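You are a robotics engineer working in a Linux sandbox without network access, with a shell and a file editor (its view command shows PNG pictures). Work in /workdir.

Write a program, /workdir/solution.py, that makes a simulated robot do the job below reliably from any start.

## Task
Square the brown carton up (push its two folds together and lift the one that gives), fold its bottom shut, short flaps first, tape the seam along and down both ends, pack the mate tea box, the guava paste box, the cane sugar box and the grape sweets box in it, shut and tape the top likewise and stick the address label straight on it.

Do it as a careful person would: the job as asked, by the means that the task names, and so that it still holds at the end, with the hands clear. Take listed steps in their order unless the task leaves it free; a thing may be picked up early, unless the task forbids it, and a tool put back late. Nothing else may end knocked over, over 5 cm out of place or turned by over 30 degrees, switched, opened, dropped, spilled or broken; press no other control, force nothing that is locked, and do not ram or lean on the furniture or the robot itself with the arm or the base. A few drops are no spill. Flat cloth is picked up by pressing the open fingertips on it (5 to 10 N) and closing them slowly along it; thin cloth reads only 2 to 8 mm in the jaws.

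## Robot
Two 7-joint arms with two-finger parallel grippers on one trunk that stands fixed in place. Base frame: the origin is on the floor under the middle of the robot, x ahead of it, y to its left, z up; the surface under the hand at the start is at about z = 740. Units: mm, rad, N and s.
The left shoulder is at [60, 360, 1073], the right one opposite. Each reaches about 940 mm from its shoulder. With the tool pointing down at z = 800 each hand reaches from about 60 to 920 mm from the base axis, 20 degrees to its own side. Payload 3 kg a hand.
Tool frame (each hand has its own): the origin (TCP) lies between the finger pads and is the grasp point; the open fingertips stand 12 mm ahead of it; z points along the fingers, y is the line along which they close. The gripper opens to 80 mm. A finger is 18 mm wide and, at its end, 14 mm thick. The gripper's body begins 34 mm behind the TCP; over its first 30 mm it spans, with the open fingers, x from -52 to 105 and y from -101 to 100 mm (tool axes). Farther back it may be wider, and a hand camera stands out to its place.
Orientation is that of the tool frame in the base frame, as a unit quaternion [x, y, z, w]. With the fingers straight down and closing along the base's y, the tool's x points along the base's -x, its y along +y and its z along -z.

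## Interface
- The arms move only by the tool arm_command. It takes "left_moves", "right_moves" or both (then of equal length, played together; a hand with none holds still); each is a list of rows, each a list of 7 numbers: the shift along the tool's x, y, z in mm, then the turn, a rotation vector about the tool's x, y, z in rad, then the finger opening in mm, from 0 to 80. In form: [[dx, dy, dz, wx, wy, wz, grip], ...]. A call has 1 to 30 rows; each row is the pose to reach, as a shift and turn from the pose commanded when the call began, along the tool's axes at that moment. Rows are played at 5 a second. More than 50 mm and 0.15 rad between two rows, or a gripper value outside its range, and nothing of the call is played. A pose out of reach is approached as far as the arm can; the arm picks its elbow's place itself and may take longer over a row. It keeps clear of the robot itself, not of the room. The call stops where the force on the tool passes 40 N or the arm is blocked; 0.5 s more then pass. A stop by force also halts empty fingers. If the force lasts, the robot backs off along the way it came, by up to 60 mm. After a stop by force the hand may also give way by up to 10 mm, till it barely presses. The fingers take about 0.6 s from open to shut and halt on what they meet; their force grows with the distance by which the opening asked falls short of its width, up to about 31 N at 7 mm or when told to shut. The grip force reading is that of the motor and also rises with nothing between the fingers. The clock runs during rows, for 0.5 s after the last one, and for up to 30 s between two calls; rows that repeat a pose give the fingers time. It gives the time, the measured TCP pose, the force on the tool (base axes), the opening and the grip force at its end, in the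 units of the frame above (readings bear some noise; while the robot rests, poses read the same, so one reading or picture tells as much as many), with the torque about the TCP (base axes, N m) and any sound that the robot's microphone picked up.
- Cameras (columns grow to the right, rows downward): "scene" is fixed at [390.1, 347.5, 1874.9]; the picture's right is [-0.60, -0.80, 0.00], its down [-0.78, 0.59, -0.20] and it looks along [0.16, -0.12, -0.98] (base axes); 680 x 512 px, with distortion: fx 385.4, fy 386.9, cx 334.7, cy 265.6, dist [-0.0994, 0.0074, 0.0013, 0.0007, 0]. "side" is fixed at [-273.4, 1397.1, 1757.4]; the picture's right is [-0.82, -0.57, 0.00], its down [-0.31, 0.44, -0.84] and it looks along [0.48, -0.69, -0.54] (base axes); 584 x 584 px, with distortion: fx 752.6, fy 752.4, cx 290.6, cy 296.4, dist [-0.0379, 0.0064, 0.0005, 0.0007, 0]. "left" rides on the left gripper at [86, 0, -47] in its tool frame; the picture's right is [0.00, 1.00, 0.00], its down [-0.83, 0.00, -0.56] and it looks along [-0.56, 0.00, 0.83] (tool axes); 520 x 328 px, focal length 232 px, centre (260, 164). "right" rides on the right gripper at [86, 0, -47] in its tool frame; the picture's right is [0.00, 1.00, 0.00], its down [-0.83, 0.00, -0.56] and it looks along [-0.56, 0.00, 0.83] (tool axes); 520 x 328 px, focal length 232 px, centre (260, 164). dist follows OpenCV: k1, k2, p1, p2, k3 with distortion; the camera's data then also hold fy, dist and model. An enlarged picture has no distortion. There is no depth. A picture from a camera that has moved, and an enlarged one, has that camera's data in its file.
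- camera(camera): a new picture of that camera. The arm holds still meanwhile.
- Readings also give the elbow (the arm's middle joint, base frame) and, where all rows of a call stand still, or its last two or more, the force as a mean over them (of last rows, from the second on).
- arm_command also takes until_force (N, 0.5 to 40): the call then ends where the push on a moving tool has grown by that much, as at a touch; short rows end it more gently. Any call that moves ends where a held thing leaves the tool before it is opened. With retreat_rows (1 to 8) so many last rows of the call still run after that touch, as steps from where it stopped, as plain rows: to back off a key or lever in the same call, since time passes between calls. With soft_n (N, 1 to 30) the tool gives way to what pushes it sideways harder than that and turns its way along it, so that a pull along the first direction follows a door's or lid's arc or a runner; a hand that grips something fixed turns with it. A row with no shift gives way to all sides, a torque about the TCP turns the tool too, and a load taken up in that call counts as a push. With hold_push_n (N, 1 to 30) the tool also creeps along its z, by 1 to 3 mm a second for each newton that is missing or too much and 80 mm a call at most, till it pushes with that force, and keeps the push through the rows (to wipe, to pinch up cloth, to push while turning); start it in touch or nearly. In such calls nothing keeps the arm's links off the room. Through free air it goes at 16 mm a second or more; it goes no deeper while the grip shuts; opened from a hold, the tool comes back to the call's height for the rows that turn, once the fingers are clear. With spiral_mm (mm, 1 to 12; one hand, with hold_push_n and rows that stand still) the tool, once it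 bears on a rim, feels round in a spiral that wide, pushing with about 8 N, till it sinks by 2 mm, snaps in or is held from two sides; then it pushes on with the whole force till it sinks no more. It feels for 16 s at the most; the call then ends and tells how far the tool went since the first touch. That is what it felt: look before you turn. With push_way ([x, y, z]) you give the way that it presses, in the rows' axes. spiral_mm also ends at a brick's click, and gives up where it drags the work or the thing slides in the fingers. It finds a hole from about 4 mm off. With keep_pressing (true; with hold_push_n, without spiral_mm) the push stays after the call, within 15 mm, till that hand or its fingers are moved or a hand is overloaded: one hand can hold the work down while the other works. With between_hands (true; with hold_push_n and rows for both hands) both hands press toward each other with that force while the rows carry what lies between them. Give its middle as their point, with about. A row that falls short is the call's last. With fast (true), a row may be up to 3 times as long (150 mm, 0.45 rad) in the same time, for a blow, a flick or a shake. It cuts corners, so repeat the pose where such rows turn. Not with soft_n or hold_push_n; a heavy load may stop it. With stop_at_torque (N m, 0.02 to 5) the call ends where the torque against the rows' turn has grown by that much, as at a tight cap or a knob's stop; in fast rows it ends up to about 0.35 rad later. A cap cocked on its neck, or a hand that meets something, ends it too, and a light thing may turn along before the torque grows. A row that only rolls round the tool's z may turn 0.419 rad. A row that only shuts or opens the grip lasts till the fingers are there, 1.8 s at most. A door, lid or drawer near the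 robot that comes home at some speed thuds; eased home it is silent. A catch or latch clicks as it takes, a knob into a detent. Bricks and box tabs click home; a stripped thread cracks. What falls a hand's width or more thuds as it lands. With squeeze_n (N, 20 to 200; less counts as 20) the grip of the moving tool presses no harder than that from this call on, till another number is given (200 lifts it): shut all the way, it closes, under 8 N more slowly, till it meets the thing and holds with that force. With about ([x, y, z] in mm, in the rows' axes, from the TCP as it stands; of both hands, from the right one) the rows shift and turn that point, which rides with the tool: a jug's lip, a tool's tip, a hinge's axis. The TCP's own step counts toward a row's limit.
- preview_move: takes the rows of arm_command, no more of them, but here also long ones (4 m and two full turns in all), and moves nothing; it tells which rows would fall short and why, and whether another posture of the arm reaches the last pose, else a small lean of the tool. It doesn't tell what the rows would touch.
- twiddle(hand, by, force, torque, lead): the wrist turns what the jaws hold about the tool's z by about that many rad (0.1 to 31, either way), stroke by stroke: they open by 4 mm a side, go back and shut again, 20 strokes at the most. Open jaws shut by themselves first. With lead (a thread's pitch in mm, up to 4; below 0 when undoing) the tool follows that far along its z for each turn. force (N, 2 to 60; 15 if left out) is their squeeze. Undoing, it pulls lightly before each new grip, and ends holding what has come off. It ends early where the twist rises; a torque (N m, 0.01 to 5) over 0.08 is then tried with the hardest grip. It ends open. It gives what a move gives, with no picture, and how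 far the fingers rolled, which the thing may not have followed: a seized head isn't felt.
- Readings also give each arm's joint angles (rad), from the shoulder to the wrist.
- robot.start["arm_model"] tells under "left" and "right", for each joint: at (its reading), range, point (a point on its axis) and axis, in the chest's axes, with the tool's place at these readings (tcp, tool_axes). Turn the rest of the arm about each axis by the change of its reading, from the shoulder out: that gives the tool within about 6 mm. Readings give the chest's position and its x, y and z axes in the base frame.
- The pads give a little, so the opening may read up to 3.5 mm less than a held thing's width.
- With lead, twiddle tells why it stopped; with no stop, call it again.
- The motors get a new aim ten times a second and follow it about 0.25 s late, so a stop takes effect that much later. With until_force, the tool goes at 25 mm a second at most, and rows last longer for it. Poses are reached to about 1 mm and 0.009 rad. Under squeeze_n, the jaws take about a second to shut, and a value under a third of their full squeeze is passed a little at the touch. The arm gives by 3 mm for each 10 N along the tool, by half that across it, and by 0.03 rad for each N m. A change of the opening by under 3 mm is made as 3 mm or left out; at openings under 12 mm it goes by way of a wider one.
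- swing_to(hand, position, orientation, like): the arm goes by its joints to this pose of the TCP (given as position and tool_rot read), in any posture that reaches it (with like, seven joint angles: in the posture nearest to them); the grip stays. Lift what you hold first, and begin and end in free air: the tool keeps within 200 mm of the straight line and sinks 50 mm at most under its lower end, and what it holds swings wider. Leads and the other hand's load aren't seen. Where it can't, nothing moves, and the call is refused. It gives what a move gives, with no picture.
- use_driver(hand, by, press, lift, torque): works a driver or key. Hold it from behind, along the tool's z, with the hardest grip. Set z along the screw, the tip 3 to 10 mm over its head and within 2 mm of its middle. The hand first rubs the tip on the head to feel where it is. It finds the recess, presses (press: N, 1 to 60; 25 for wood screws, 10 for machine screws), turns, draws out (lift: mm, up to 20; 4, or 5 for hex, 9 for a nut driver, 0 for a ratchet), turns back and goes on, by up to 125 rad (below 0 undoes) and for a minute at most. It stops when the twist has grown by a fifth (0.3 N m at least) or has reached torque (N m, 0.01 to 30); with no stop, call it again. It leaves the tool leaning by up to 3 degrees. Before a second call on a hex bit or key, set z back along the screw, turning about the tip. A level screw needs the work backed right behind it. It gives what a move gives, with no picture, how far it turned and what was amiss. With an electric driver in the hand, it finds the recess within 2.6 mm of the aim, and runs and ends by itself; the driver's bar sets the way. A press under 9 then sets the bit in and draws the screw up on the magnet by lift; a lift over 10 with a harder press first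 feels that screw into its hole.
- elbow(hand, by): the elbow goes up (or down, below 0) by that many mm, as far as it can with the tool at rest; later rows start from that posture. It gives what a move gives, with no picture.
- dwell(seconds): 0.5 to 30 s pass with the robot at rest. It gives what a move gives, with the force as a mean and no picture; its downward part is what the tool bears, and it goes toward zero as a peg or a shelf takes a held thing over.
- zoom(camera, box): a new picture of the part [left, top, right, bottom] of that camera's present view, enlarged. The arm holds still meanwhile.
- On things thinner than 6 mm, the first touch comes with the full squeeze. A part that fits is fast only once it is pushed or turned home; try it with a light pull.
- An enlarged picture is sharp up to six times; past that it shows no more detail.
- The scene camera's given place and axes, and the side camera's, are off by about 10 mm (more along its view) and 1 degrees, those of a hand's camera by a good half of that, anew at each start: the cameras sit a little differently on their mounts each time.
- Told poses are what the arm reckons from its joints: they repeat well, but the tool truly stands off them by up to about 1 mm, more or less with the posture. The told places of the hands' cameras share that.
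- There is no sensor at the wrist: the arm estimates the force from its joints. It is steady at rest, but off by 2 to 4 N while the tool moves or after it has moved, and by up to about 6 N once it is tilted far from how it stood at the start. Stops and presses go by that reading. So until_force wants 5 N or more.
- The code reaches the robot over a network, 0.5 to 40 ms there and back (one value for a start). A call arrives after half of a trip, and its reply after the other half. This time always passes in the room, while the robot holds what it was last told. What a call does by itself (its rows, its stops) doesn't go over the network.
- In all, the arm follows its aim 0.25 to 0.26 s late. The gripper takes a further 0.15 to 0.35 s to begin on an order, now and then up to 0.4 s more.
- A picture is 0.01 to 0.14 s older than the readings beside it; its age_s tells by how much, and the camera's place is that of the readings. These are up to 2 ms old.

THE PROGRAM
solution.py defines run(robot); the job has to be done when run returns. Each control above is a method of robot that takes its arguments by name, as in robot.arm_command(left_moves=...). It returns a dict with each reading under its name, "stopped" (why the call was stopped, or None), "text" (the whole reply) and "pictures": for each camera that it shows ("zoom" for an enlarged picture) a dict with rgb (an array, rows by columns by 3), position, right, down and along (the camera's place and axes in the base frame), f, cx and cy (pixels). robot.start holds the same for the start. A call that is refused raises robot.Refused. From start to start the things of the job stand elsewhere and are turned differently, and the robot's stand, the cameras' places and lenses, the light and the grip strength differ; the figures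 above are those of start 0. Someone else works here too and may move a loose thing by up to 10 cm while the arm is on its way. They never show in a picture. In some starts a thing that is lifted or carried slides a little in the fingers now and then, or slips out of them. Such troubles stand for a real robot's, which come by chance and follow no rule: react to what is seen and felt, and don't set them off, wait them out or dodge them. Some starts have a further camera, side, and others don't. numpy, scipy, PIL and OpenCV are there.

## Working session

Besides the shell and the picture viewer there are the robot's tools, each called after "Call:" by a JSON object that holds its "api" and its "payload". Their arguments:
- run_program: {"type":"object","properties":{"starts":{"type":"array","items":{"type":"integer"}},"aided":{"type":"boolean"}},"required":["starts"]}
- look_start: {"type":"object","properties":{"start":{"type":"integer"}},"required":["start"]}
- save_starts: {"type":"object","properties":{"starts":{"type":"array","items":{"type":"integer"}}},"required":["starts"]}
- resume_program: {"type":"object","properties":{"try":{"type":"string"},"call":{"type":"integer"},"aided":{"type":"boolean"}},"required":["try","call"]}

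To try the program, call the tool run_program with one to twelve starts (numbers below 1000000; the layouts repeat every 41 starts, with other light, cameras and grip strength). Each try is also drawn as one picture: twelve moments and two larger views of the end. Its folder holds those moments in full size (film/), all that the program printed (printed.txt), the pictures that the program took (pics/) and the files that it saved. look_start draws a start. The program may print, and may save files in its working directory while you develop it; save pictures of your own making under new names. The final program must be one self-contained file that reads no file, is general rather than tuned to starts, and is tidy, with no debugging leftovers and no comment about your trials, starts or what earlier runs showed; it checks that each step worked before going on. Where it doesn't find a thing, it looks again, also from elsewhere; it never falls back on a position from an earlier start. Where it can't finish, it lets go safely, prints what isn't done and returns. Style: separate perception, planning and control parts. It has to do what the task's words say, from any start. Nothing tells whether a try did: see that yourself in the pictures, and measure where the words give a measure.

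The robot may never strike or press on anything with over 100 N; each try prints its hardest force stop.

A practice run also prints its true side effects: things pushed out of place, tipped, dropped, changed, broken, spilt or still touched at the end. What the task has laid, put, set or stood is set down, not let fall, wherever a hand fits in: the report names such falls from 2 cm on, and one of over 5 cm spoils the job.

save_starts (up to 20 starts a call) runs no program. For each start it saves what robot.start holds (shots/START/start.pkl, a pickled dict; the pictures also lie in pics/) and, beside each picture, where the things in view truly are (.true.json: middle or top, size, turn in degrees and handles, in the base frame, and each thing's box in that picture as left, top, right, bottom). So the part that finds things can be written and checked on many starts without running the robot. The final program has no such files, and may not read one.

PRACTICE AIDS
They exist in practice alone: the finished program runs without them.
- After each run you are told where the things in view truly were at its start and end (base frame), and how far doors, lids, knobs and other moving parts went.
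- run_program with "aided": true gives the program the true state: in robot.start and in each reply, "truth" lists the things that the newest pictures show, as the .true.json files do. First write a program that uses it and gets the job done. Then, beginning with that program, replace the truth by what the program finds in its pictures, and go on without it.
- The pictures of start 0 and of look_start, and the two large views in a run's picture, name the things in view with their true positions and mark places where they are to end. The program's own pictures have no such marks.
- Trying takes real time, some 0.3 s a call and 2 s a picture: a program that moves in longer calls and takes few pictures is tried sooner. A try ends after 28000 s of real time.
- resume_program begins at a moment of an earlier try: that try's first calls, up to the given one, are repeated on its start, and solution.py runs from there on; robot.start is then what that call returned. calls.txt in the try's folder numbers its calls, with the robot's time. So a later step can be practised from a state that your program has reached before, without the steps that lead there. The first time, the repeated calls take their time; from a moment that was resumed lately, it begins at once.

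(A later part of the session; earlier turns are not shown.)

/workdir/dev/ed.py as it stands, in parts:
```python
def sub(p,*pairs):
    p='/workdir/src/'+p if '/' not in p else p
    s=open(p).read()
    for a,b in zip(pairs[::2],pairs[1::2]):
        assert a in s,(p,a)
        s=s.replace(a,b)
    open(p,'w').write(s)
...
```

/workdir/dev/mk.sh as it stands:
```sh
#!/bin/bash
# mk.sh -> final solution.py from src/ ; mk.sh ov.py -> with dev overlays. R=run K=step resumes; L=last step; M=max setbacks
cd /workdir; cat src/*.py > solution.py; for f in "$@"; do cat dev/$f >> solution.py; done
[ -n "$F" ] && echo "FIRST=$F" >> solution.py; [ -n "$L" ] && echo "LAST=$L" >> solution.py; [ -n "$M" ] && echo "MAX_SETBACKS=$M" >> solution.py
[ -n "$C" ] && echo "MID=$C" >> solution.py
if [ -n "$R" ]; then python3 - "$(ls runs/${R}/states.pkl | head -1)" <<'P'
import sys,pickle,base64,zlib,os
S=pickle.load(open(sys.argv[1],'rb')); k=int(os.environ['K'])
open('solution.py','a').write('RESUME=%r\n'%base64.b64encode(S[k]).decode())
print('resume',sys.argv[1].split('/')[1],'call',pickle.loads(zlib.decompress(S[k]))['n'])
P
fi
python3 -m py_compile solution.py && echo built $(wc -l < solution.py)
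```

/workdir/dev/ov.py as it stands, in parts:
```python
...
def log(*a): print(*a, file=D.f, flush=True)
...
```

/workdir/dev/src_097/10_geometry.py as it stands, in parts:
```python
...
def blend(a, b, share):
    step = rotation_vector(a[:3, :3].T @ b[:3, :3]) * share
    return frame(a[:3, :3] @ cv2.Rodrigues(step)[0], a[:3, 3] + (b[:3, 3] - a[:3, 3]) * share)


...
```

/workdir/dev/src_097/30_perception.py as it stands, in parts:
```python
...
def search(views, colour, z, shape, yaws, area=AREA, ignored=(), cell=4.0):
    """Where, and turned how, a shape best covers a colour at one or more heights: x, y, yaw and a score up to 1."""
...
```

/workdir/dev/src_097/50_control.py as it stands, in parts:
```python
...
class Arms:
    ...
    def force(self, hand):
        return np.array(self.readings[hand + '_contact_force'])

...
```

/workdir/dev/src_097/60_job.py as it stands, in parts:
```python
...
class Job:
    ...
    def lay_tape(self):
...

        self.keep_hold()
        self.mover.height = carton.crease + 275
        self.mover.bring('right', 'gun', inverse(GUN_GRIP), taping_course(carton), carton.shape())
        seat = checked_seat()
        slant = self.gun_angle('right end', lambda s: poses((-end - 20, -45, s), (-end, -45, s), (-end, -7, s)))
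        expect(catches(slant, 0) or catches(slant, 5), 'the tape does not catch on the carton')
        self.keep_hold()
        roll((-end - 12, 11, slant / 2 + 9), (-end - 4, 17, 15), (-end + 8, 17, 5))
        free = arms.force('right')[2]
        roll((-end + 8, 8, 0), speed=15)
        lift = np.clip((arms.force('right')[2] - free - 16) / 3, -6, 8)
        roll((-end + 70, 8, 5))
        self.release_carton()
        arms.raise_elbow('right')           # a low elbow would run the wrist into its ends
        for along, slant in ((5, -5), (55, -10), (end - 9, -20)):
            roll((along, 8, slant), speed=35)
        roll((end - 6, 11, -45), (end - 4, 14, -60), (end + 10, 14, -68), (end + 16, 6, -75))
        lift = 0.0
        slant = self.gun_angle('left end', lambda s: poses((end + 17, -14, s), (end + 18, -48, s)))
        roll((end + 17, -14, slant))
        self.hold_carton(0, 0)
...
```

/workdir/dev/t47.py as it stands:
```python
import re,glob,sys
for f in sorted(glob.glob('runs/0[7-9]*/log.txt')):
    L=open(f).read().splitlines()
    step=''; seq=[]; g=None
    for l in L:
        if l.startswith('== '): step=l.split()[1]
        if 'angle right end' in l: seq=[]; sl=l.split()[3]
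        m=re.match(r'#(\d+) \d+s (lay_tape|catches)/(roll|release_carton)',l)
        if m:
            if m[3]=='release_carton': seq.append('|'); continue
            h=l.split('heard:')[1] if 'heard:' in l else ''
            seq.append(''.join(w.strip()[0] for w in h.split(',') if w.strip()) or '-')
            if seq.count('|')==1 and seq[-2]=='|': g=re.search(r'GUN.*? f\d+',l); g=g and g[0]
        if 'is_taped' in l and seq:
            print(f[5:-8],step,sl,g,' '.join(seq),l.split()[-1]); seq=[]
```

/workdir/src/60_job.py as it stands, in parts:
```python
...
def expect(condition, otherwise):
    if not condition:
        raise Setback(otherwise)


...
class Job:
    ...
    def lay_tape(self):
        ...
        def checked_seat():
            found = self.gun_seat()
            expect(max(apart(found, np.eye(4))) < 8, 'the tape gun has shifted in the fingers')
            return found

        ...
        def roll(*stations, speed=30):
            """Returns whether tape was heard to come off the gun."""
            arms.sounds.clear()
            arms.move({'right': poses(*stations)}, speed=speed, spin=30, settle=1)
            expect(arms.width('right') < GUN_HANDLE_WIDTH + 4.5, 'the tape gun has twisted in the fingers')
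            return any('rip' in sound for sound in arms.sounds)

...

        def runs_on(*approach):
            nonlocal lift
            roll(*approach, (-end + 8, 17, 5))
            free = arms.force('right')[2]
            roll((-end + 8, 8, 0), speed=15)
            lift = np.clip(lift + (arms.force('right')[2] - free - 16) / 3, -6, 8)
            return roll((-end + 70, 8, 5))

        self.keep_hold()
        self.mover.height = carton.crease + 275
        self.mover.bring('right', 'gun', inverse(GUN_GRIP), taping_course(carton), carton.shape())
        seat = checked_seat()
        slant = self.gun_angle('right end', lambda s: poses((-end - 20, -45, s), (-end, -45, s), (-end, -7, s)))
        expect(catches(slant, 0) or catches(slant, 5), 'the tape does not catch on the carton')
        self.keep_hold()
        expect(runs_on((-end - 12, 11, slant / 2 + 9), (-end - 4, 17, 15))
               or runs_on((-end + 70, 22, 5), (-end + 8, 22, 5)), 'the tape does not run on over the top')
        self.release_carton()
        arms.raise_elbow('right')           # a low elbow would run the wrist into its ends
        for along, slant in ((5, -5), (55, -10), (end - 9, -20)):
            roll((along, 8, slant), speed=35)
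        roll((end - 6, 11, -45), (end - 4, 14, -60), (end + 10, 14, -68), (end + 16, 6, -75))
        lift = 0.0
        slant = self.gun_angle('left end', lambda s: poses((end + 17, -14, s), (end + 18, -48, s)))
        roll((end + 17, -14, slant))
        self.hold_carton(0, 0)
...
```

```bash
cd /workdir; sed -E 's/\| C\[([^]]*)\] (y-?[0-9]+) t-?[0-9]+ w[0-9]+//; s/ q\[[^]]*\]//; s/ (bb|fb|lb|rb|lt|rt)=[0-9]+//g; s/_run_module_as_main.//' runs/105_start1024/log.txt | cut -c1-200
```

```text
#447 685s roll R[ 632 -126 1062] F[-1.6  4.6 -4.9] w22  bt=90 ft=90  GUN droop -0 dx 4 dz 3 f21
      (-105.6, 22, 2) dx 0 0 0 [640.0, -142.0, 1023.0] 34.0 94 [[634.0, -129.0, 1117.0]] 90.5 90.4
#448 686s roll R[ 635 -127 1055] F[-1.3  2.8  9.8] w22  bt=90 ft=90  GUN droop -1 dx 5 dz 2 f21
      (-105.6, 8, 2) dx 0 0 0 [642.0, -142.0, 1015.0] 41.0 94 [[636.0, -130.0, 1109.0]] 90.5 90.5
#449 688s roll R[ 635  -98 1054] F[ 0.2  2.4 11.9] w22  bt=90 ft=91  GUN droop -0 dx 5 dz 3 f21
      (-75.6, 8, 2) dx 0 0 0 [643.0, -113.0, 1015.0] 42.0 94 [[636.0, -101.0, 1109.0]] 90.6 90.5
#450 690s roll R[ 633 -120 1064] F[-1.7  2.5 -4.8] w22  bt=90 ft=91  GUN droop -0 dx 6 dz 2 f21
      (-105.6, 22, 0) dx 0 0 0 [640.0, -138.0, 1025.0] 4.0 94 [[634.0, -121.0, 1118.0]] 90.6 90.5
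#451 692s roll R[ 636 -121 1054] F[ 0.4  2.7 13.7] w23  bt=91 ft=91  GUN droop -1 dx 5 dz 3 f21
      (-105.6, 5, 0) dx 0 0 0 [643.0, -137.0, 1015.0] 41.0 94 [[637.0, -125.0, 1109.0]] 90.6 90.6
#452 694s roll R[ 636  -91 1054] F[-0.9  1.5 11.6] w23  bt=91 ft=91  GUN droop -1 dx 5 dz 3 f21
      (-75.6, 5, 0) dx 0 0 0 [643.0, -105.0, 1014.0] 48.0 94 [[637.0, -95.0, 1108.0]] 90.6 90.6
#453 696s roll R[ 629 -120 1064] F[-1.   3.5 -4.9] w22  bt=91 ft=91  GUN droop -0 dx 5 dz 3 f22 heard: rip
      (-105.6, 22, 0) dx -3 0 0 [636.0, -138.0, 1025.0] 3.0 94 [[630.0, -121.0, 1118.0]] 90.6 90.6
#454 698s roll R[ 632 -120 1056] F[-2.2  2.5 12.8] w22  bt=91 ft=91  GUN droop -1 dx 4 dz 2 f21 heard: rip
      (-105.6, 8, 0) dx -3 0 0 [639.0, -137.0, 1017.0] 17.0 94 [[633.0, -122.0, 1111.0]] 90.6 90.6
#455 700s roll R[ 632  -74 1051] F[-0.5  1.7  9.6] w22  bt=91 ft=91  GUN droop -0 dx 4 dz 3 f21 heard: rip
      (-43.599999999999994, 8, 5) dx -3 0 0 [640.0, -87.0, 1011.0] 61.0 94 [[633.0, -81.0, 1106.0]] 90.6 90.6
WORKED {'dx': -3} 0 5 8 62
#456 703s roll R[ 637 -120 1064] F[-0.8  3.6 -4.6] w22  bt=91 ft=91  GUN droop -1 dx 5 dz 2 f21
      (-105.6, 22, 0) dx 0 0 -1.5 [643.0, -137.0, 1025.0] 8.0 92 [[640.0, -121.0, 1118.0]] 90.6 90.6
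#457 704s roll R[ 640 -120 1057] F[-1.   1.  13.1] w22  bt=91 ft=91  GUN droop -1 dx 5 dz 3 f20 heard: snap, rip
      (-105.6, 8, 0) dx 0 0 -1.5 [646.0, -137.0, 1017.0] 27.0 92 [[643.0, -121.0, 1111.0]] 90.6 90.6
#458 707s roll R[ 640  -74 1052] F[-0.2  1.7  7.4] w22  bt=91 ft=91  GUN droop -1 dx 5 dz 3 f21 heard: rip
      (-43.599999999999994, 8, 5) dx 0 0 -1.5 [646.0, -87.0, 1011.0] 72.0 92 [[643.0, -81.0, 1106.0]] 90.6 90.6
WORKED {'ry': -1.5} 0 5 8 62
#459 710s roll R[ 632 -120 1064] F[-0.6  4.7 -4.8] w22  bt=91 ft=91  GUN droop -1 dx 5 dz 2 f21
      (-105.6, 22, 0) dx 0 0 0 [639.0, -137.0, 1025.0] 1.0 93 [[634.0, -120.0, 1119.0]] 90.6 90.6
#460 711s roll R[ 635 -121 1056] F[-0.8  2.5 12.2] w22  bt=91 ft=91  GUN droop -1 dx 5 dz 3 f21 heard: snap, rip
      (-105.6, 8, 0) dx 0 0 0 [642.0, -138.0, 1017.0] 18.0 93 [[637.0, -122.0, 1111.0]] 90.6 90.6
#461 714s roll R[ 635  -73 1052] F[-1.2  1.6  7.6] w22  bt=91 ft=91  GUN droop -1 dx 5 dz 3 f21 heard: rip
      (-43.599999999999994, 8, 5) dx 0 0 0 [642.0, -86.0, 1011.0] 64.0 93 [[637.0, -80.0, 1106.0]] 90.6 90.6
WORKED {} 0 5 8 62
#462 717s roll R[ 628 -120 1064] F[-1.2  3.9 -5.7] w22  bt=91 ft=91  GUN droop -1 dx 5 dz 3 f21
      (-105.6, 22, 0) dx 0 0 1.5 [636.0, -138.0, 1025.0] 3.0 95 [[628.0, -121.0, 1118.0]] 90.6 90.6
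#463 718s roll R[ 630 -121 1056] F[-2.   3.  11.8] w22  bt=91 ft=91  GUN droop -2 dx 4 dz 3 f21 heard: snap, rip
      (-105.6, 8, 0) dx 0 0 1.5 [638.0, -137.0, 1017.0] 14.0 95 [[631.0, -122.0, 1111.0]] 90.6 90.6
#464 721s roll R[ 630  -74 1052] F[-0.2  1.9  7.5] w22  bt=91 ft=91  GUN droop -1 dx 4 dz 3 f21 heard: rip
      (-43.599999999999994, 8, 5) dx 0 0 1.5 [639.0, -86.0, 1011.0] 55.0 95 [[630.0, -81.0, 1106.0]] 90.6 90.6
WORKED {'ry': 1.5} 0 5 8 62
#465 724s roll R[ 632 -120 1064] F[-2.4  3.1 -3.8] w22  bt=91 ft=91  GUN droop -1 dx 4 dz 3 f20
      (-105.6, 22, 0) dx 0 0 0 [639.0, -137.0, 1025.0] 9.0 93 [[634.0, -121.0, 1119.0]] 90.6 90.6
#466 725s roll R[ 635 -121 1056] F[-1.4  1.2 13.3] w22  bt=91 ft=91  GUN droop -1 dx 4 dz 3 f21 heard: snap, rip
      (-105.6, 8, 0) dx 0 0 0 [642.0, -137.0, 1017.0] 24.0 93 [[637.0, -122.0, 1111.0]] 90.6 90.6
#467 728s roll R[ 635  -74 1052] F[0.6 1.6 5.4] w22  bt=91 ft=91  GUN droop -1 dx 5 dz 3 f21 heard: rip
      (-43.599999999999994, 8, 5) dx 0 0 0 [642.0, -87.0, 1011.0] 67.0 93 [[637.0, -81.0, 1106.0]] 90.6 90.6
WORKED {} 0 5 8 62
```

```bash
cd /workdir && cat > dev/t48.py <<'E'
import re,glob,sys,numpy as np
rows=[]
for f in sorted(glob.glob('runs/0[7-9]*/log.txt')):
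    if int(f[5:8])<int(sys.argv[1]): continue
    g=None; last=''
    for l in open(f):
        m=re.search(r'GUN droop (-?\d+) dx (-?\d+) dz (-?\d+) f(\d+)',l)
        if m: g=list(map(int,m.groups())); last=l.split()[2]
        m=re.match(r'   seat \[([^]]*)\] (-?[\d.]+)',l)
        if m and g: rows.append((f[5:-8],last,*g,[float(x) for x in m[1].split()],float(m[2])))
import collections
for kind in ('lay_tape/bring','catches/roll','lay_tape/hold_carton','lay_tape/roll'):
    R=[r for r in rows if r[1]==kind and not any(r[6])]
    a=np.array([[r[2],r[4],r[7]] for r in R]); e=a[:,2]+a[:,0]
    off=a[:,1]+176*np.radians(e); raw=a[:,1]+176*np.radians(a[:,0])
    print(kind,len(R),'droop',np.percentile(a[:,0],[0,5,50,95,100]),'dz',np.percentile(a[:,1],[0,5,50,95,100]),'seat',np.percentile(a[:,2],[0,5,50,95,100]))
    print('   err',np.percentile(e,[0,5,25,50,75,95,100]).round(1),'offset',np.percentile(off,[0,2,5,25,50,75,95,98,100]).round(0),'uncorrected',np.percentile(raw,[0,2,5,50,95,98,100]).round(0))
    if kind=='lay_tape/bring':
        for r in R:
            if abs(r[2])>=2 or abs(r[4])>3: print('     ',r)
print([r for r in rows if any(r[6]) or abs(r[2])>5])
E
python3 dev/t48.py 75
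```

```text
lay_tape/bring 124 droop [-7. -2. -1.  0.  2.] dz [-4. -2.  0.  2. 25.] seat [-1.1    0.015  1.3    4.285  6.1  ]
   err [-4.6 -0.7 -0.1  0.4  1.   3.7  4. ] offset [-6. -4. -3. -1.  1.  3. 12. 14. 15.] uncorrected [-10.  -8.  -7.  -3.   3.   5.   7.]
      ('075_start15', 'lay_tape/bring', -2, 1, -1, 29, [0.0, 0.0, 0.0], 5.3)
      ('075_start21', 'lay_tape/bring', -2, 1, -1, 44, [0.0, 0.0, 0.0], 1.1)
      ('075_start24', 'lay_tape/bring', -2, -4, -2, 27, [0.0, 0.0, 0.0], 0.9)
      ('075_start8', 'lay_tape/bring', -2, -3, -2, 23, [0.0, 0.0, 0.0], 2.4)
      ('080_start68', 'lay_tape/bring', -3, 1, 2, 24, [0.0, 0.0, 0.0], 5.9)
      ('080_start68', 'lay_tape/bring', -3, 0, 2, 24, [0.0, 0.0, 0.0], 6.1)
      ('081_start165', 'lay_tape/bring', -2, 2, -4, 35, [0.0, 0.0, 0.0], 1.4)
      ('081_start169', 'lay_tape/bring', -2, -1, -1, 42, [0.0, 0.0, 0.0], 1.6)
      ('081_start31', 'lay_tape/bring', -2, 0, 1, 32, [0.0, 0.0, 0.0], 1.1)
      ('092_start1004', 'lay_tape/bring', 2, 0, 1, 20, [0.0, 0.0, 0.0], 1.4)
      ('092_start1017', 'lay_tape/bring', -7, 0, 25, 42, [0.0, 0.0, 0.0], 2.4)
      ('092_start1020', 'lay_tape/bring', -2, 1, 0, 32, [0.0, 0.0, 0.0], 0.9)
      ('096_start1017', 'lay_tape/bring', -2, 0, -1, 44, [0.0, 0.0, 0.0], 2.0)
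catches/roll 125 droop [-7. -2. -1.  0.  2.] dz [-3. -2.  0.  2. 25.] seat [-1.4  -0.08  1.2   4.2   6.1 ]
   err [-4.2 -0.8  0.   0.4  1.2  3.7  4.1] offset [-7. -4. -3. -1.  2.  4. 12. 14. 16.] uncorrected [-9. -8. -7. -3.  3.  4.  7.]
lay_tape/hold_carton 122 droop [-3. -2. -1.  0.  1.] dz [-3. -2.  0.  2. 25.] seat [-2.1  -0.49  1.45  5.28  7.5 ]
   err [-3.1 -1.3 -0.1  0.4  1.4  4.1  5.1] offset [-7. -5. -4. -0.  1.  5. 14. 16. 18.] uncorrected [-9. -7. -7. -3.  1.  3. 16.]
lay_tape/roll 122 droop [-4. -2. -1.  0.  1.] dz [-3.   -1.95  0.    2.   25.  ] seat [-2.7  -1.    1.85  5.2   8.3 ]
   err [-3.7 -2.2 -0.6  0.8  2.2  4.4  5.3] offset [-10.  -9.  -7.  -2.   2.   7.  15.  18.  22.] uncorrected [-10.  -8.  -7.  -3.   1.   2.  16.]
[('079_start28', 'lay_tape/bring', -1, -2, 0, 43, [69.0, 0.0, 0.0], 0.0), ('090_start1001', '_run_module_as_main/stand_back', -4, 48, -1, 30, [49.0, 0.0, 0.0], 0.0), ('090_start1001', '_run_module_as_main/stand_back', -4, 48, -1, 30, [49.0, 0.0, 0.0], 0.0), ('090_start1001', '_run_module_as_main/stand_back', -4, 48, 0, 30, [49.0, 0.0, 0.0], 0.0), ('090_start1001', '_run_module_as_main/stand_back', -4, 48, 0, 30, [49.0, 0.0, 0.0], 0.0), ('090_start1001', '_run_module_as_main/stand_back', -4, 48, 0, 30, [49.0, 0.0, 0.0], 0.0), ('090_start1001', '_run_module_as_main/stand_back', -4, 48, -1, 30, [49.0, 0.0, 0.0], 0.0), ('090_start1001', '_run_module_as_main/stand_back', -4, 47, 0, 30, [49.0, 0.0, 0.0], 0.0), ('090_start1001', '_run_module_as_main/stand_back', -3, 47, -1, 30, [49.0, 0.0, 0.0], 0.0), ('091_start1001', '_run_module_as_main/stand_back', -3, 48, -1, 30, [49.0, 0.0, 0.0], 0.0), ('092_start1017', 'lay_tape/bring', -7, 0, 25, 42, [0.0, 0.0, 0.0], 2.4), ('092_start1017', 'catches/roll', -7, 0, 25, 42, [0.0, 0.0, 0.0], 2.8), ('096_start1017',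 '_run_module_as_main/stand_back', -7, 0, 25, 43, [0.0, 0.0, -25.9], 0.0)]
```

View /workdir/runs/099_start1024/v436_seat.jpg

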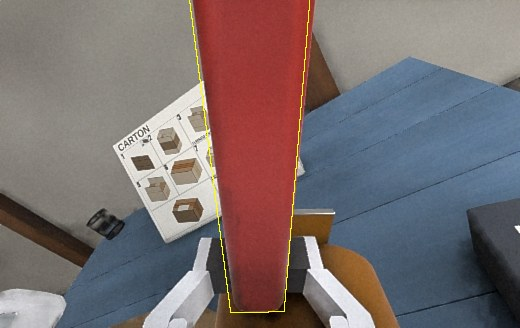

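```bash
cd /workdir && cat >> dev/t48.py <<'E'
R=[r for r in rows if r[1]=='lay_tape/bring' and not any(r[6]) and r[4]<20]
a=np.array([[r[2],r[4],r[7]] for r in R])
for name,f in (('full',lambda s:s),('half',lambda s:s/2),('third',lambda s:s/3),('0.4',lambda s:s*.4),('const1',lambda s:0*s+1),('none',lambda s:0*s)):
    off=a[:,1]+176*np.radians(a[:,0]+f(a[:,2])); print(name,np.percentile(off,[0,2,5,50,95,98,100]).round(1))
E
python3 dev/t48.py 75 | tail -6; grep -n "def blend" -A8 src/10_geometry.py
```

```text
full [-5.8 -4.1 -3.1  1.  12.3 13.7 15. ]
half [-8.  -5.2 -4.5 -0.7  7.2  8.9  9.7]
third [-8.7 -5.9 -5.2 -1.5  5.4  7.1  8.6]
0.4 [-8.4 -5.5 -5.  -1.1  6.1  7.7  8.9]
const1 [-7.1 -4.7 -4.1  0.   5.1  7.7 10.2]
none [-10.1  -7.7  -7.1  -3.1   2.    4.6   7.1]
81:def blend(a, b, share):
82-    step = rotation_vector(a[:3, :3].T @ b[:3, :3]) * share
83-    return frame(a[:3, :3] @ cv2.Rodrigues(step)[0], a[:3, 3] + (b[:3, 3] - a[:3, 3]) * share)
84-
85-
86-def apart(a, b):
87-    """Distance and angle between two poses."""
88-    angle = np.linalg.norm(rotation_vector(a[:3, :3].T @ b[:3, :3]))
89-    return np.linalg.norm(a[:3, 3] - b[:3, 3]), np.degrees(angle)
```

```bash
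cd /workdir && python3 - <<'E'
exec(open('dev/ed.py').read())
sub('60_job.py',
"""        def runs_on(*approach):
            nonlocal lift
            roll(*approach, (-end + 8, 17, 5))
            free = arms.force('right')[2]
            roll((-end + 8, 8, 0), speed=15)
            lift = np.clip(lift + (arms.force('right')[2] - free - 16) / 3, -6, 8)
            return roll((-end + 70, 8, 5))

""","",
"""        expect(runs_on((-end - 12, 11, slant / 2 + 9), (-end - 4, 17, 15))
               or runs_on((-end + 70, 22, 5), (-end + 8, 22, 5)), 'the tape does not run on over the top')
""",
"""        roll((-end - 12, 11, slant / 2 + 9), (-end - 4, 17, 15), (-end + 8, 17, 5))
        free = arms.force('right')[2]
        roll((-end + 8, 8, 0), speed=15)
        lift = np.clip((arms.force('right')[2] - free - 16) / 3, -6, 8)
        expect(roll((-end + 70, 8, 5)), 'the tape does not run on over the top')
""",
"""        seat = checked_seat()
""",
"""        seat = blend(np.eye(4), checked_seat(), 0.5)        # a small sag is seen only roughly
""")
E
diff dev/src_097/60_job.py src/60_job.py; R=098_start1024 K=14 L=15 C=408 M=3 dev/mk.sh ov.py
```

```text
470a471,472
>             """Returns whether tape was heard to come off the gun."""
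>             arms.sounds.clear()
472a475
>             return any('rip' in sound for sound in arms.sounds)
475,476c478,479
<             arms.sounds.clear()
<             roll((-end - 20, -45, slant), speed=50)
---
>             sag = (slant - 32) / 2          # a steep gun gives way down the wall
>             roll((-end - 20, -45 + sag, slant), speed=50)
478,481c481,483
<             roll((-end - 2 + depth, -45, slant), speed=15)
<             roll((-end - 1 + depth, -35, slant), (-end + 1 + depth, -9, slant))
<             roll((-end - 13, -7, slant))
<             return any('rip' in sound for sound in arms.sounds)
---
>             return any([roll((-end - 2 + depth, -45 + sag, slant), speed=15),
>                         roll((-end - 1 + depth, -35 + sag, slant), (-end + 1 + depth, -9 + sag, slant)),
>                         roll((-end - 13, -7 + sag / 2, slant))])
486c488
<         seat = checked_seat()
---
>         seat = blend(np.eye(4), checked_seat(), 0.5)        # a small sag is seen only roughly
494c496
<         roll((-end + 70, 8, 5))
---
>         expect(roll((-end + 70, 8, 5)), 'the tape does not run on over the top')
resume 098_start1024 call 408
built 2596
```

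Call:
{"api": "resume_program", "payload": {"try": "097_start1024", "call": 408, "aided": true}}

```text
start 1024: the program ran to its end; ended at 765 s after 84 calls; force stops 0; side effects: none; picture: runs/106_start1024/film.png
truly, at the start (base frame, mm): brown carton middle [725.0, 105.0, 742.0], turned -90.0 degrees; mate tea box middle [672.0, 318.0, 759.0], turned 41.0 degrees; brown carton inside top [670.0, 105.0, 818.0], turned -90.0 degrees; guava paste box middle [687.0, 416.0, 757.0], turned 1.0 degrees; cane sugar box middle [794.0, 282.0, 755.0], turned 112.0 degrees; grape sweets box middle [824.0, 442.0, 756.0], turned -100.0 degrees; address label middle [644.0, -431.0, 815.0], turned -100.0 degrees; brown carton back bottom flap middle [626.0, -45.0, 751.0], turned to 0.0 degrees (shut 90.0, open 0.0); brown carton back wall middle [725.0, -45.0, 751.0], turned to 178.0 degrees (shut 90.0, open 0.0); red tape gun middle [783.0, -218.0, 769.0], turned 5.0 degrees; table football ball middle [709.0, 539.0, 763.0], turned -172.0 degrees; small wooden dish middle [711.0, 544.0, 754.0], turned -86.0 degrees; label feeder middle [669.0, -435.0, 777.0], turned -100.0 degrees; brown carton left bottom flap middle [630.0, 140.0, 748.0], turned to 0.0 degrees (shut 90.0, open 0.0); brown carton back top flap middle [824.0, -45.0, 751.0], turned to 0.0 degrees (shut 90.0, open 0.0); brown carton front bottom flap middle [626.0, 105.0, 742.0], turned to 0.0 degrees (shut 90.0, open 0.0)
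truly, at the end (base frame, mm): brown carton middle [713.0, 19.0, 802.0], turned -90.0 degrees; mate tea box middle [633.0, -56.0, 766.0], turned 179.0 degrees; grape sweets box middle [629.0, 14.0, 825.0], turned 1.0 degrees; address label middle [644.0, -431.0, 815.0], turned -100.0 degrees; label feeder middle [669.0, -435.0, 777.0], turned -100.0 degrees
truly, parts that move: brown carton back bottom flap turns from 90 (shut) to 0 (open) degrees: 0 at the start, 0 to 0 on the way, 0 at the end; brown carton back wall turns from 90 (shut) to 0 (open) degrees: 178 at the start, 91.8 to 178 on the way, 91.8 at the end; brown carton left bottom flap turns from 90 (shut) to 0 (open) degrees: 0 at the start, 0 to 89.8 on the way, 89.7 at the end; brown carton back top flap turns from 90 (shut) to 0 (open) degrees: 0 at the start, 0 to 90.6 on the way, 90.5 at the end; brown carton front bottom flap turns from 90 (shut) to 0 (open) degrees: 0 at the start, 0 to 90.1 on the way, 90 at the end; brown carton right top flap turns from 90 (shut) to 0 (open) degrees: 90.1 at the start, 90.1 to 96.5 on the way, 95.6 at the end; brown carton left top flap turns from 90 (shut) to 0 (open) degrees: 93.5 at the start, 93.5 to 93.5 on the way, 93.5 at the end; brown carton front top flap turns from 90 (shut) to 0 (open) degrees: 47.3 at the start, 47.3 to 90.4 on the way, 90.4 at the end
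Done.
```

```bash
cd /workdir; python3 dev/t47.py | tail -2;  sed -n '/def rearrange/,$p' src/60_job.py
```

```text
099_start1024 14 51 GUN droop -0 dx 5 dz 3 f21 - rsr sr - - r - - | s - - r - - r rsr - | s False
099_start1024 14 49 GUN droop -1 dx 4 dz 2 f21 - rsr sr - rr - - rr | r r rr - - - r rsr - | s True
    def rearrange(self, name, box, first):
        """Shift a box, given in the carton's frame, to where the short flaps pass it; False if it stays."""
        arms, size, y = self.arms, BOXES[name][1], box[1, 3]
        alone = self.stack == CARTON_FLOOR and (first or y * self.first_end < 0)
        if first and abs(y) > 28:
            self.first_end = int(np.sign(y))
        centred = np.abs(carry(box, corners(size))[:, 1]).max() < 39
        aside, askew = alone and abs(y) > 28, abs(wrap(yaw_of(box), 180)) > 30
        if abs(y) > (66 if alone else 45) or centred and not first or askew and not aside:
            return False
        path = reaching_path(self.carton, np.clip(y, -20, 20), box[2, 3] + size[2] / 2 - 5)
        self.mover.travel({'left': path}, {'left': 76}, self.carton.shape())
        with on_setback(self.mover.retreat, 'left', path):
            if aside:
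                arms.move({'left': path[1]})
                self.nudge(int(np.sign(y)))
            elif not self.reach_down(path):
                arms.grip_gently('left', size[1])
                in_hand = box_in_hand(self.carton.ground @ box, arms.aim['left'])
                path = packing_path(self.carton, name, in_hand, self.roll_for(first), self.stack)
                arms.work({'left': [raised(arms.aim['left'], 12), raised(path[-1], 12)]}, speed=20, spin=12)
                arms.move({'left': path[-1]}, speed=10, until_force=6)
                self.let_box_go(name, first)
        self.leave_carton()
        return True

    # ---- the label

    def label(self):
        if find_label_on(self.eyes.views, self.carton) is None:
            if self.label_side is None:
                self.peel_label()
            self.lay_label()
        self.press_label()
        askew = abs(wrap(yaw_of(self.see_label()) - yaw_of(self.carton.ground), 90))
        if askew > 8:
            print(f'The label is stuck on {askew:.0f} degrees askew.')

    def see_label(self):
        self.eyes.see_carton(hands=self.free_hands())
        label = find_label_on(self.eyes.views, self.carton)
        expect(label is not None, 'the label is not on the carton')
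        self.label_side = None
        return label

    def peel_label(self):
        arms, label = self.arms, self.eyes.see_thing('label', 'right')
        side, path = plan_peeling(label, self.carton, self.room, self.mover.models['right'])
        self.mover.park('left')
        self.mover.travel({'right': path}, {'right': LABEL_OPENING})
        self.eyes.confirm_thing('label', 'right', 'white', [block(LABEL)])
        with on_setback(self.mover.retreat, 'right', path[:4]):
            arms.move({'right': path[1]})
            arms.work({'right': path[2:4]}, speed=25, settle=1)
        arms.grip({'right': 0}, settle=4)
        with suppress(Setback):
            arms.work({'right': path[4:6]}, speed=35)
        expect(not self.eyes.still_there('label', 'right', 'white', [block(LABEL)]), 'the label is still on its feeder')
        self.label_side = side

    def lay_label(self):
        """The glue clings to the lower finger, so the left hand pins the label down while the right one lets go."""
        arms, path = self.arms, laying_path(self.carton, self.label_side)
        pinning = [holding_pose(self.carton, along, 38, height)
                   for along, height in ((90, 60), (90, 14), (40, 14), (40, -3))]
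        self.mover.travel({'right': path}, {'right': 0})
        self.mover.travel({'left': pinning}, {'left': HOLDING_OPENING})
        with on_setback(self.mover.retreat, 'right', path[:3]):
            arms.move({'right': path[1:3]}, speed=100, settle=5)
        with suppress(Setback):
            arms.work({'right': path[3:]}, speed=25, settle=1)
        with suppress(Setback):
            arms.work({'left': pinning[1:3]})
            arms.work({'left': pinning[3]}, speed=15, settle=1)
        arms.grip({'right': 20})
        arms.work({'right': shifted(arms.aim['right'], self.carton.ground[:3, :3] @ (0, -45, 0))}, speed=25)
        arms.work({'right': raised(arms.aim['right'], 50)}, speed=60)
        self.release_carton()
        self.mover.park('right')

    def press_label(self):
        label = self.see_label()
        presses = [fingertips(turn(Z, yaw_of(self.carton.ground)) @ pointing_down(-90), point)
                   for point in carry(label, grid((-38, 0, 38), [0], [0]))]
        self.mover.park('left')
        self.mover.travel({'right': [raised(presses[0], 30)]}, {'right': 20})
        for press in presses:
            self.arms.work({'right': [raised(press, 15), raised(press, -3), raised(press, 15)]}, speed=25)


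def run(robot):
    job = Job(robot)
    steps = job.steps()
    for index, (name, step) in enumerate(steps):
        if not job.attempt(name, step):
            with suppress(Setback):
                job.empty_hands()
                job.stand_back()
            print('Not done:', ', '.join(name for name, _ in steps[index:]))
            return
    with suppress(Setback):
        job.mover.park(*HANDS)
    print('Done.')
```

```bash
cd /workdir && sed -i "s#runs/0\[7-9\]\*#runs/[01][0-9][0-9]_*#" dev/t47.py && python3 dev/t47.py | tail -1; dev/mk.sh && cp solution.py dev/final_107.py && cp -r src dev/src_107 && awk 'length>120' solution.py | wc -l; python3 -m pyflakes solution.py 2>&1 | head; grep -n -i -E "truth|open\(|pickle|start [0-9]|run [0-9]|trial|debug" solution.py; ls runs | grep -E "start10(3[3-9]|4[0-9])"
```

```text
built 2444
0
python3.13: No module named pyflakes
Traceback (most recent call last):
  File "/workdir/dev/t47.py", line 15, in <module>
    print(f[5:-8],step,sl,g,' '.join(seq),l.split()[-1]); seq=[]
                       ^^
NameError: name 'sl' is not defined. Did you mean: 'l'?
```

Call:
{"api": "run_program", "payload": {"starts": [1033,1034,1035,1036,1037,1038,1039,1040,1041,1042,1043,1044]}}

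```text
start 1033: the program ran to its end; ended at 864 s after 517 calls; force stops 0; side effects: none; picture: runs/107_start1033/film.png
truly, at the start (base frame, mm): mate tea box middle [703.0, 255.0, 759.0], turned 170.0 degrees; brown carton inside top [665.0, 60.0, 818.0], turned -121.0 degrees; guava paste box middle [570.0, 312.0, 757.0], turned 174.0 degrees; cane sugar box middle [865.0, 262.0, 755.0], turned 145.0 degrees; grape sweets box middle [896.0, 387.0, 756.0], turned -46.0 degrees; address label middle [632.0, -485.0, 815.0], turned -84.0 degrees; brown carton right bottom flap middle [536.0, -78.0, 744.0], turned to -0.0 degrees (shut 90.0, open 0.0); table football ball middle [688.0, 375.0, 763.0], turned -167.0 degrees; brown carton back bottom flap middle [551.0, -46.0, 751.0], turned to 0.0 degrees (shut 90.0, open 0.0); brown carton right wall middle [618.0, -127.0, 744.0], turned to 2.0 degrees (shut 90.0, open 0.0); brown carton back wall middle [636.0, -97.0, 751.0], turned to 178.0 degrees (shut 90.0, open 0.0); small wooden dish middle [691.0, 381.0, 754.0], turned -81.0 degrees; brown carton back top flap middle [721.0, -147.0, 751.0], turned to 0.0 degrees (shut 90.0, open 0.0); brown carton left bottom flap middle [649.0, 111.0, 748.0], turned to 0.0 degrees (shut 90.0, open 0.0); red tape gun middle [692.0, -325.0, 769.0], turned -1.0 degrees; brown carton front bottom flap middle [627.0, 83.0, 742.0], turned to 0.0 degrees (shut 90.0, open 0.0)
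truly, at the end (base frame, mm): brown carton middle [670.0, 3.0, 802.0], turned -92.0 degrees; mate tea box middle [575.0, -70.0, 766.0], turned 173.0 degrees; brown carton inside top [594.0, 6.0, 748.0], turned -92.0 degrees; guava paste box middle [582.0, 17.0, 762.0], turned 178.0 degrees; cane sugar box middle [581.0, 5.0, 794.0], turned -2.0 degrees; grape sweets box middle [581.0, 5.0, 825.0], turned 179.0 degrees; address label middle [561.0, 14.0, 865.0], turned -2.0 degrees; label feeder middle [658.0, -482.0, 777.0], turned -84.0 degrees
truly, parts that move: brown carton right bottom flap turns from 90 (shut) to 0 (open) degrees: -0 at the start, -0 to 152.1 on the way, 89.9 at the end; brown carton back bottom flap turns from 90 (shut) to 0 (open) degrees: 0 at the start, -2.3 to 90.4 on the way, 90 at the end; brown carton right wall turns from 90 (shut) to 0 (open) degrees: 2 at the start, 2 to 135 on the way, 90.7 at the end; brown carton back wall turns from 90 (shut) to 0 (open) degrees: 178 at the start, 45 to 178 on the way, 89.3 at the end; brown carton back top flap turns from 90 (shut) to 0 (open) degrees: 0 at the start, -92.3 to 90.5 on the way, 90.5 at the end; brown carton left bottom flap turns from 90 (shut) to 0 (open) degrees: 0 at the start, 0 to 150.3 on the way, 89.7 at the end; brown carton front bottom flap turns from 90 (shut) to 0 (open) degrees: 0 at the start, -1.2 to 90.4 on the way, 90 at the end; brown carton right top flap turns from 90 (shut) to 0 (open) degrees: -0 at the start, -0 to 152.7 on the way, 92.4 at the end
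Done.

start 1034: the program ran to its end; ended at 931 s after 583 calls; force stops 0; side effects: none; picture: runs/107_start1034/film.png
truly, at the start (base frame, mm): brown carton middle [575.0, 105.0, 742.0], turned -90.0 degrees; mate tea box middle [468.0, 261.0, 759.0], turned -172.0 degrees; brown carton inside top [520.0, 105.0, 818.0], turned -90.0 degrees; guava paste box middle [450.0, 471.0, 757.0], turned -98.0 degrees; cane sugar box middle [708.0, 291.0, 755.0], turned -167.0 degrees; grape sweets box middle [644.0, 445.0, 756.0], turned -87.0 degrees; address label middle [565.0, -420.0, 815.0], turned -90.0 degrees; brown carton back bottom flap middle [476.0, -45.0, 751.0], turned to 0.0 degrees (shut 90.0, open 0.0); brown carton back wall middle [575.0, -45.0, 751.0], turned to 178.0 degrees (shut 90.0, open 0.0); brown carton front bottom flap middle [476.0, 105.0, 742.0], turned to 0.0 degrees (shut 90.0, open 0.0); brown carton left bottom flap middle [480.0, 140.0, 748.0], turned to 0.0 degrees (shut 90.0, open 0.0); table football ball middle [557.0, 504.0, 763.0], turned -176.0 degrees; small wooden dish middle [560.0, 510.0, 754.0], turned -90.0 degrees; brown carton left wall middle [575.0, 140.0, 748.0], turned to 2.0 degrees (shut 90.0, open 0.0); brown carton back top flap middle [674.0, -45.0, 751.0], turned to 0.0 degrees (shut 90.0, open 0.0); red tape gun middle [614.0, -268.0, 769.0], turned 5.0 degrees
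truly, at the end (base frame, mm): brown carton middle [651.0, 8.0, 802.0], turned -91.0 degrees; mate tea box middle [554.0, -70.0, 766.0], turned -4.0 degrees; brown carton inside top [574.0, 10.0, 748.0], turned -91.0 degrees; guava paste box middle [563.0, 17.0, 762.0], turned -1.0 degrees; cane sugar box middle [560.0, 7.0, 794.0], turned -1.0 degrees; grape sweets box middle [561.0, 6.0, 825.0], turned 179.0 degrees; address label middle [540.0, 15.0, 865.0], turned -1.0 degrees; table football ball middle [557.0, 504.0, 763.0], turned -176.0 degrees; small wooden dish middle [560.0, 510.0, 754.0], turned -90.0 degrees; label feeder middle [591.0, -420.0, 777.0], turned -90.0 degrees
truly, parts that move: brown carton back bottom flap turns from 90 (shut) to 0 (open) degrees: 0 at the start, -2.4 to 90.4 on the way, 90 at the end; brown carton back wall turns from 90 (shut) to 0 (open) degrees: 178 at the start, 45 to 178 on the way, 90.6 at the end; brown carton front bottom flap turns from 90 (shut) to 0 (open) degrees: 0 at the start, 0 to 90.4 on the way, 90 at the end; brown carton left bottom flap turns from 90 (shut) to 0 (open) degrees: 0 at the start, 0 to 153.7 on the way, 89.7 at the end; brown carton left wall turns from 90 (shut) to 0 (open) degrees: 2 at the start, 2 to 135 on the way, 89.4 at the end; brown carton back top flap turns from 90 (shut) to 0 (open) degrees: 0 at the start, -91.2 to 90.4 on the way, 90.4 at the end; brown carton left top flap turns from 90 (shut) to 0 (open) degrees: 0 at the start, 0 to 155.5 on the way, 94.1 at the end; brown carton front top flap turns from 90 (shut) to 0 (open) degrees: 0 at the start, -91.8 to 90.4 on the way, 90.3 at the end
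packing the mate tea box: the mate tea box seems to have been moved
Done.

start 1035: the program ran to its end; ended at 826 s after 520 calls; force stops 0; side effects: none; picture: runs/107_start1035/film.png
truly, at the start (base frame, mm): brown carton middle [572.0, 29.0, 742.0], turned -82.0 degrees; mate tea box middle [632.0, 242.0, 759.0], turned -116.0 degrees; brown carton inside top [517.0, 22.0, 818.0], turned -82.0 degrees; guava paste box middle [509.0, 293.0, 757.0], turned 37.0 degrees; cane sugar box middle [764.0, 200.0, 755.0], turned 34.0 degrees; grape sweets box middle [814.0, 341.0, 756.0], turned 86.0 degrees; address label middle [609.0, -553.0, 815.0], turned -66.0 degrees; table football ball middle [562.0, 406.0, 763.0], turned -160.0 degrees; small wooden dish middle [563.0, 412.0, 754.0], turned -74.0 degrees; brown carton right wall middle [597.0, -154.0, 744.0], turned to 2.0 degrees (shut 90.0, open 0.0); brown carton back wall middle [592.0, -119.0, 751.0], turned to 178.0 degrees (shut 90.0, open 0.0); brown carton right top flap middle [691.0, -141.0, 744.0], turned to -0.0 degrees (shut 90.0, open 0.0); brown carton back top flap middle [690.0, -106.0, 751.0], turned to 0.0 degrees (shut 90.0, open 0.0); brown carton right bottom flap middle [503.0, -167.0, 744.0], turned to -0.0 degrees (shut 90.0, open 0.0); brown carton back bottom flap middle [494.0, -133.0, 751.0], turned to 0.0 degrees (shut 90.0, open 0.0); red tape gun middle [692.0, -366.0, 769.0], turned -5.0 degrees
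truly, at the end (base frame, mm): brown carton middle [651.0, -10.0, 802.0], turned -92.0 degrees; mate tea box middle [559.0, -85.0, 766.0], turned -7.0 degrees; brown carton inside top [574.0, -8.0, 748.0], turned -92.0 degrees; guava paste box middle [563.0, 1.0, 762.0], turned -2.0 degrees; cane sugar box middle [563.0, -10.0, 794.0], turned 179.0 degrees; grape sweets box middle [563.0, -11.0, 825.0], turned -2.0 degrees; address label middle [544.0, -2.0, 865.0], turned -2.0 degrees; label feeder middle [633.0, -542.0, 777.0], turned -66.0 degrees; table football ball middle [562.0, 406.0, 763.0], turned -160.0 degrees; small wooden dish middle [563.0, 412.0, 754.0], turned -74.0 degrees
truly, parts that move: brown carton right wall turns from 90 (shut) to 0 (open) degrees: 2 at the start, 2 to 135 on the way, 89.5 at the end; brown carton back wall turns from 90 (shut) to 0 (open) degrees: 178 at the start, 45 to 178 on the way, 90.5 at the end; brown carton right top flap turns from 90 (shut) to 0 (open) degrees: -0 at the start, -0 to 154.5 on the way, 93.5 at the end; brown carton back top flap turns from 90 (shut) to 0 (open) degrees: 0 at the start, -92.2 to 90.5 on the way, 90.5 at the end; brown carton right bottom flap turns from 90 (shut) to 0 (open) degrees: -0 at the start, -0 to 151.7 on the way, 89.7 at the end; brown carton back bottom flap turns from 90 (shut) to 0 (open) degrees: 0 at the start, -2.3 to 90.4 on the way, 90 at the end; brown carton left wall turns from 90 (shut) to 0 (open) degrees: 2 at the start, 2 to 135 on the way, 89.5 at the end; brown carton left top flap turns from 90 (shut) to 0 (open) degrees: 0 at the start, 0 to 149.6 on the way, 92.6 at the end
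Done.

start 1036: the program ran to its end; ended at 868 s after 543 calls; force stops 0; side effects: none; picture: runs/107_start1036/film.png
truly, at the start (base frame, mm): brown carton middle [575.0, 123.0, 742.0], turned -64.0 degrees; mate tea box middle [499.0, 345.0, 759.0], turned -5.0 degrees; brown carton inside top [526.0, 99.0, 818.0], turned -64.0 degrees; guava paste box middle [463.0, 457.0, 757.0], turned 66.0 degrees; cane sugar box middle [643.0, 339.0, 755.0], turned 86.0 degrees; grape sweets box middle [656.0, 474.0, 756.0], turned -11.0 degrees; address label middle [541.0, -403.0, 815.0], turned -128.0 degrees; brown carton back bottom flap middle [551.0, -55.0, 751.0], turned to 0.0 degrees (shut 90.0, open 0.0); brown carton right bottom flap middle [570.0, -85.0, 744.0], turned to -0.0 degrees (shut 90.0, open 0.0); brown carton back wall middle [640.0, -12.0, 751.0], turned to 178.0 degrees (shut 90.0, open 0.0); brown carton right wall middle [656.0, -44.0, 744.0], turned to 2.0 degrees (shut 90.0, open 0.0); red tape gun middle [674.0, -223.0, 769.0], turned -4.0 degrees; table football ball middle [611.0, 579.0, 763.0], turned 173.0 degrees; small wooden dish middle [615.0, 584.0, 754.0], turned -101.0 degrees; brown carton back top flap middle [729.0, 31.0, 751.0], turned to 0.0 degrees (shut 90.0, open 0.0); brown carton front bottom flap middle [486.0, 80.0, 742.0], turned to 0.0 degrees (shut 90.0, open 0.0)
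truly, at the end (base frame, mm): brown carton middle [653.0, 6.0, 802.0], turned -91.0 degrees; mate tea box middle [565.0, -77.0, 766.0], turned 1.0 degrees; brown carton inside top [576.0, 8.0, 748.0], turned -91.0 degrees; guava paste box middle [564.0, 13.0, 762.0], turned -1.0 degrees; cane sugar box middle [566.0, 3.0, 794.0], turned -1.0 degrees; grape sweets box middle [565.0, 3.0, 825.0], turned -1.0 degrees; address label middle [544.0, 11.0, 865.0], turned -2.0 degrees; label feeder middle [562.0, -419.0, 777.0], turned -128.0 degrees; table football ball middle [611.0, 579.0, 763.0], turned 173.0 degrees; small wooden dish middle [615.0, 584.0, 754.0], turned -101.0 degrees
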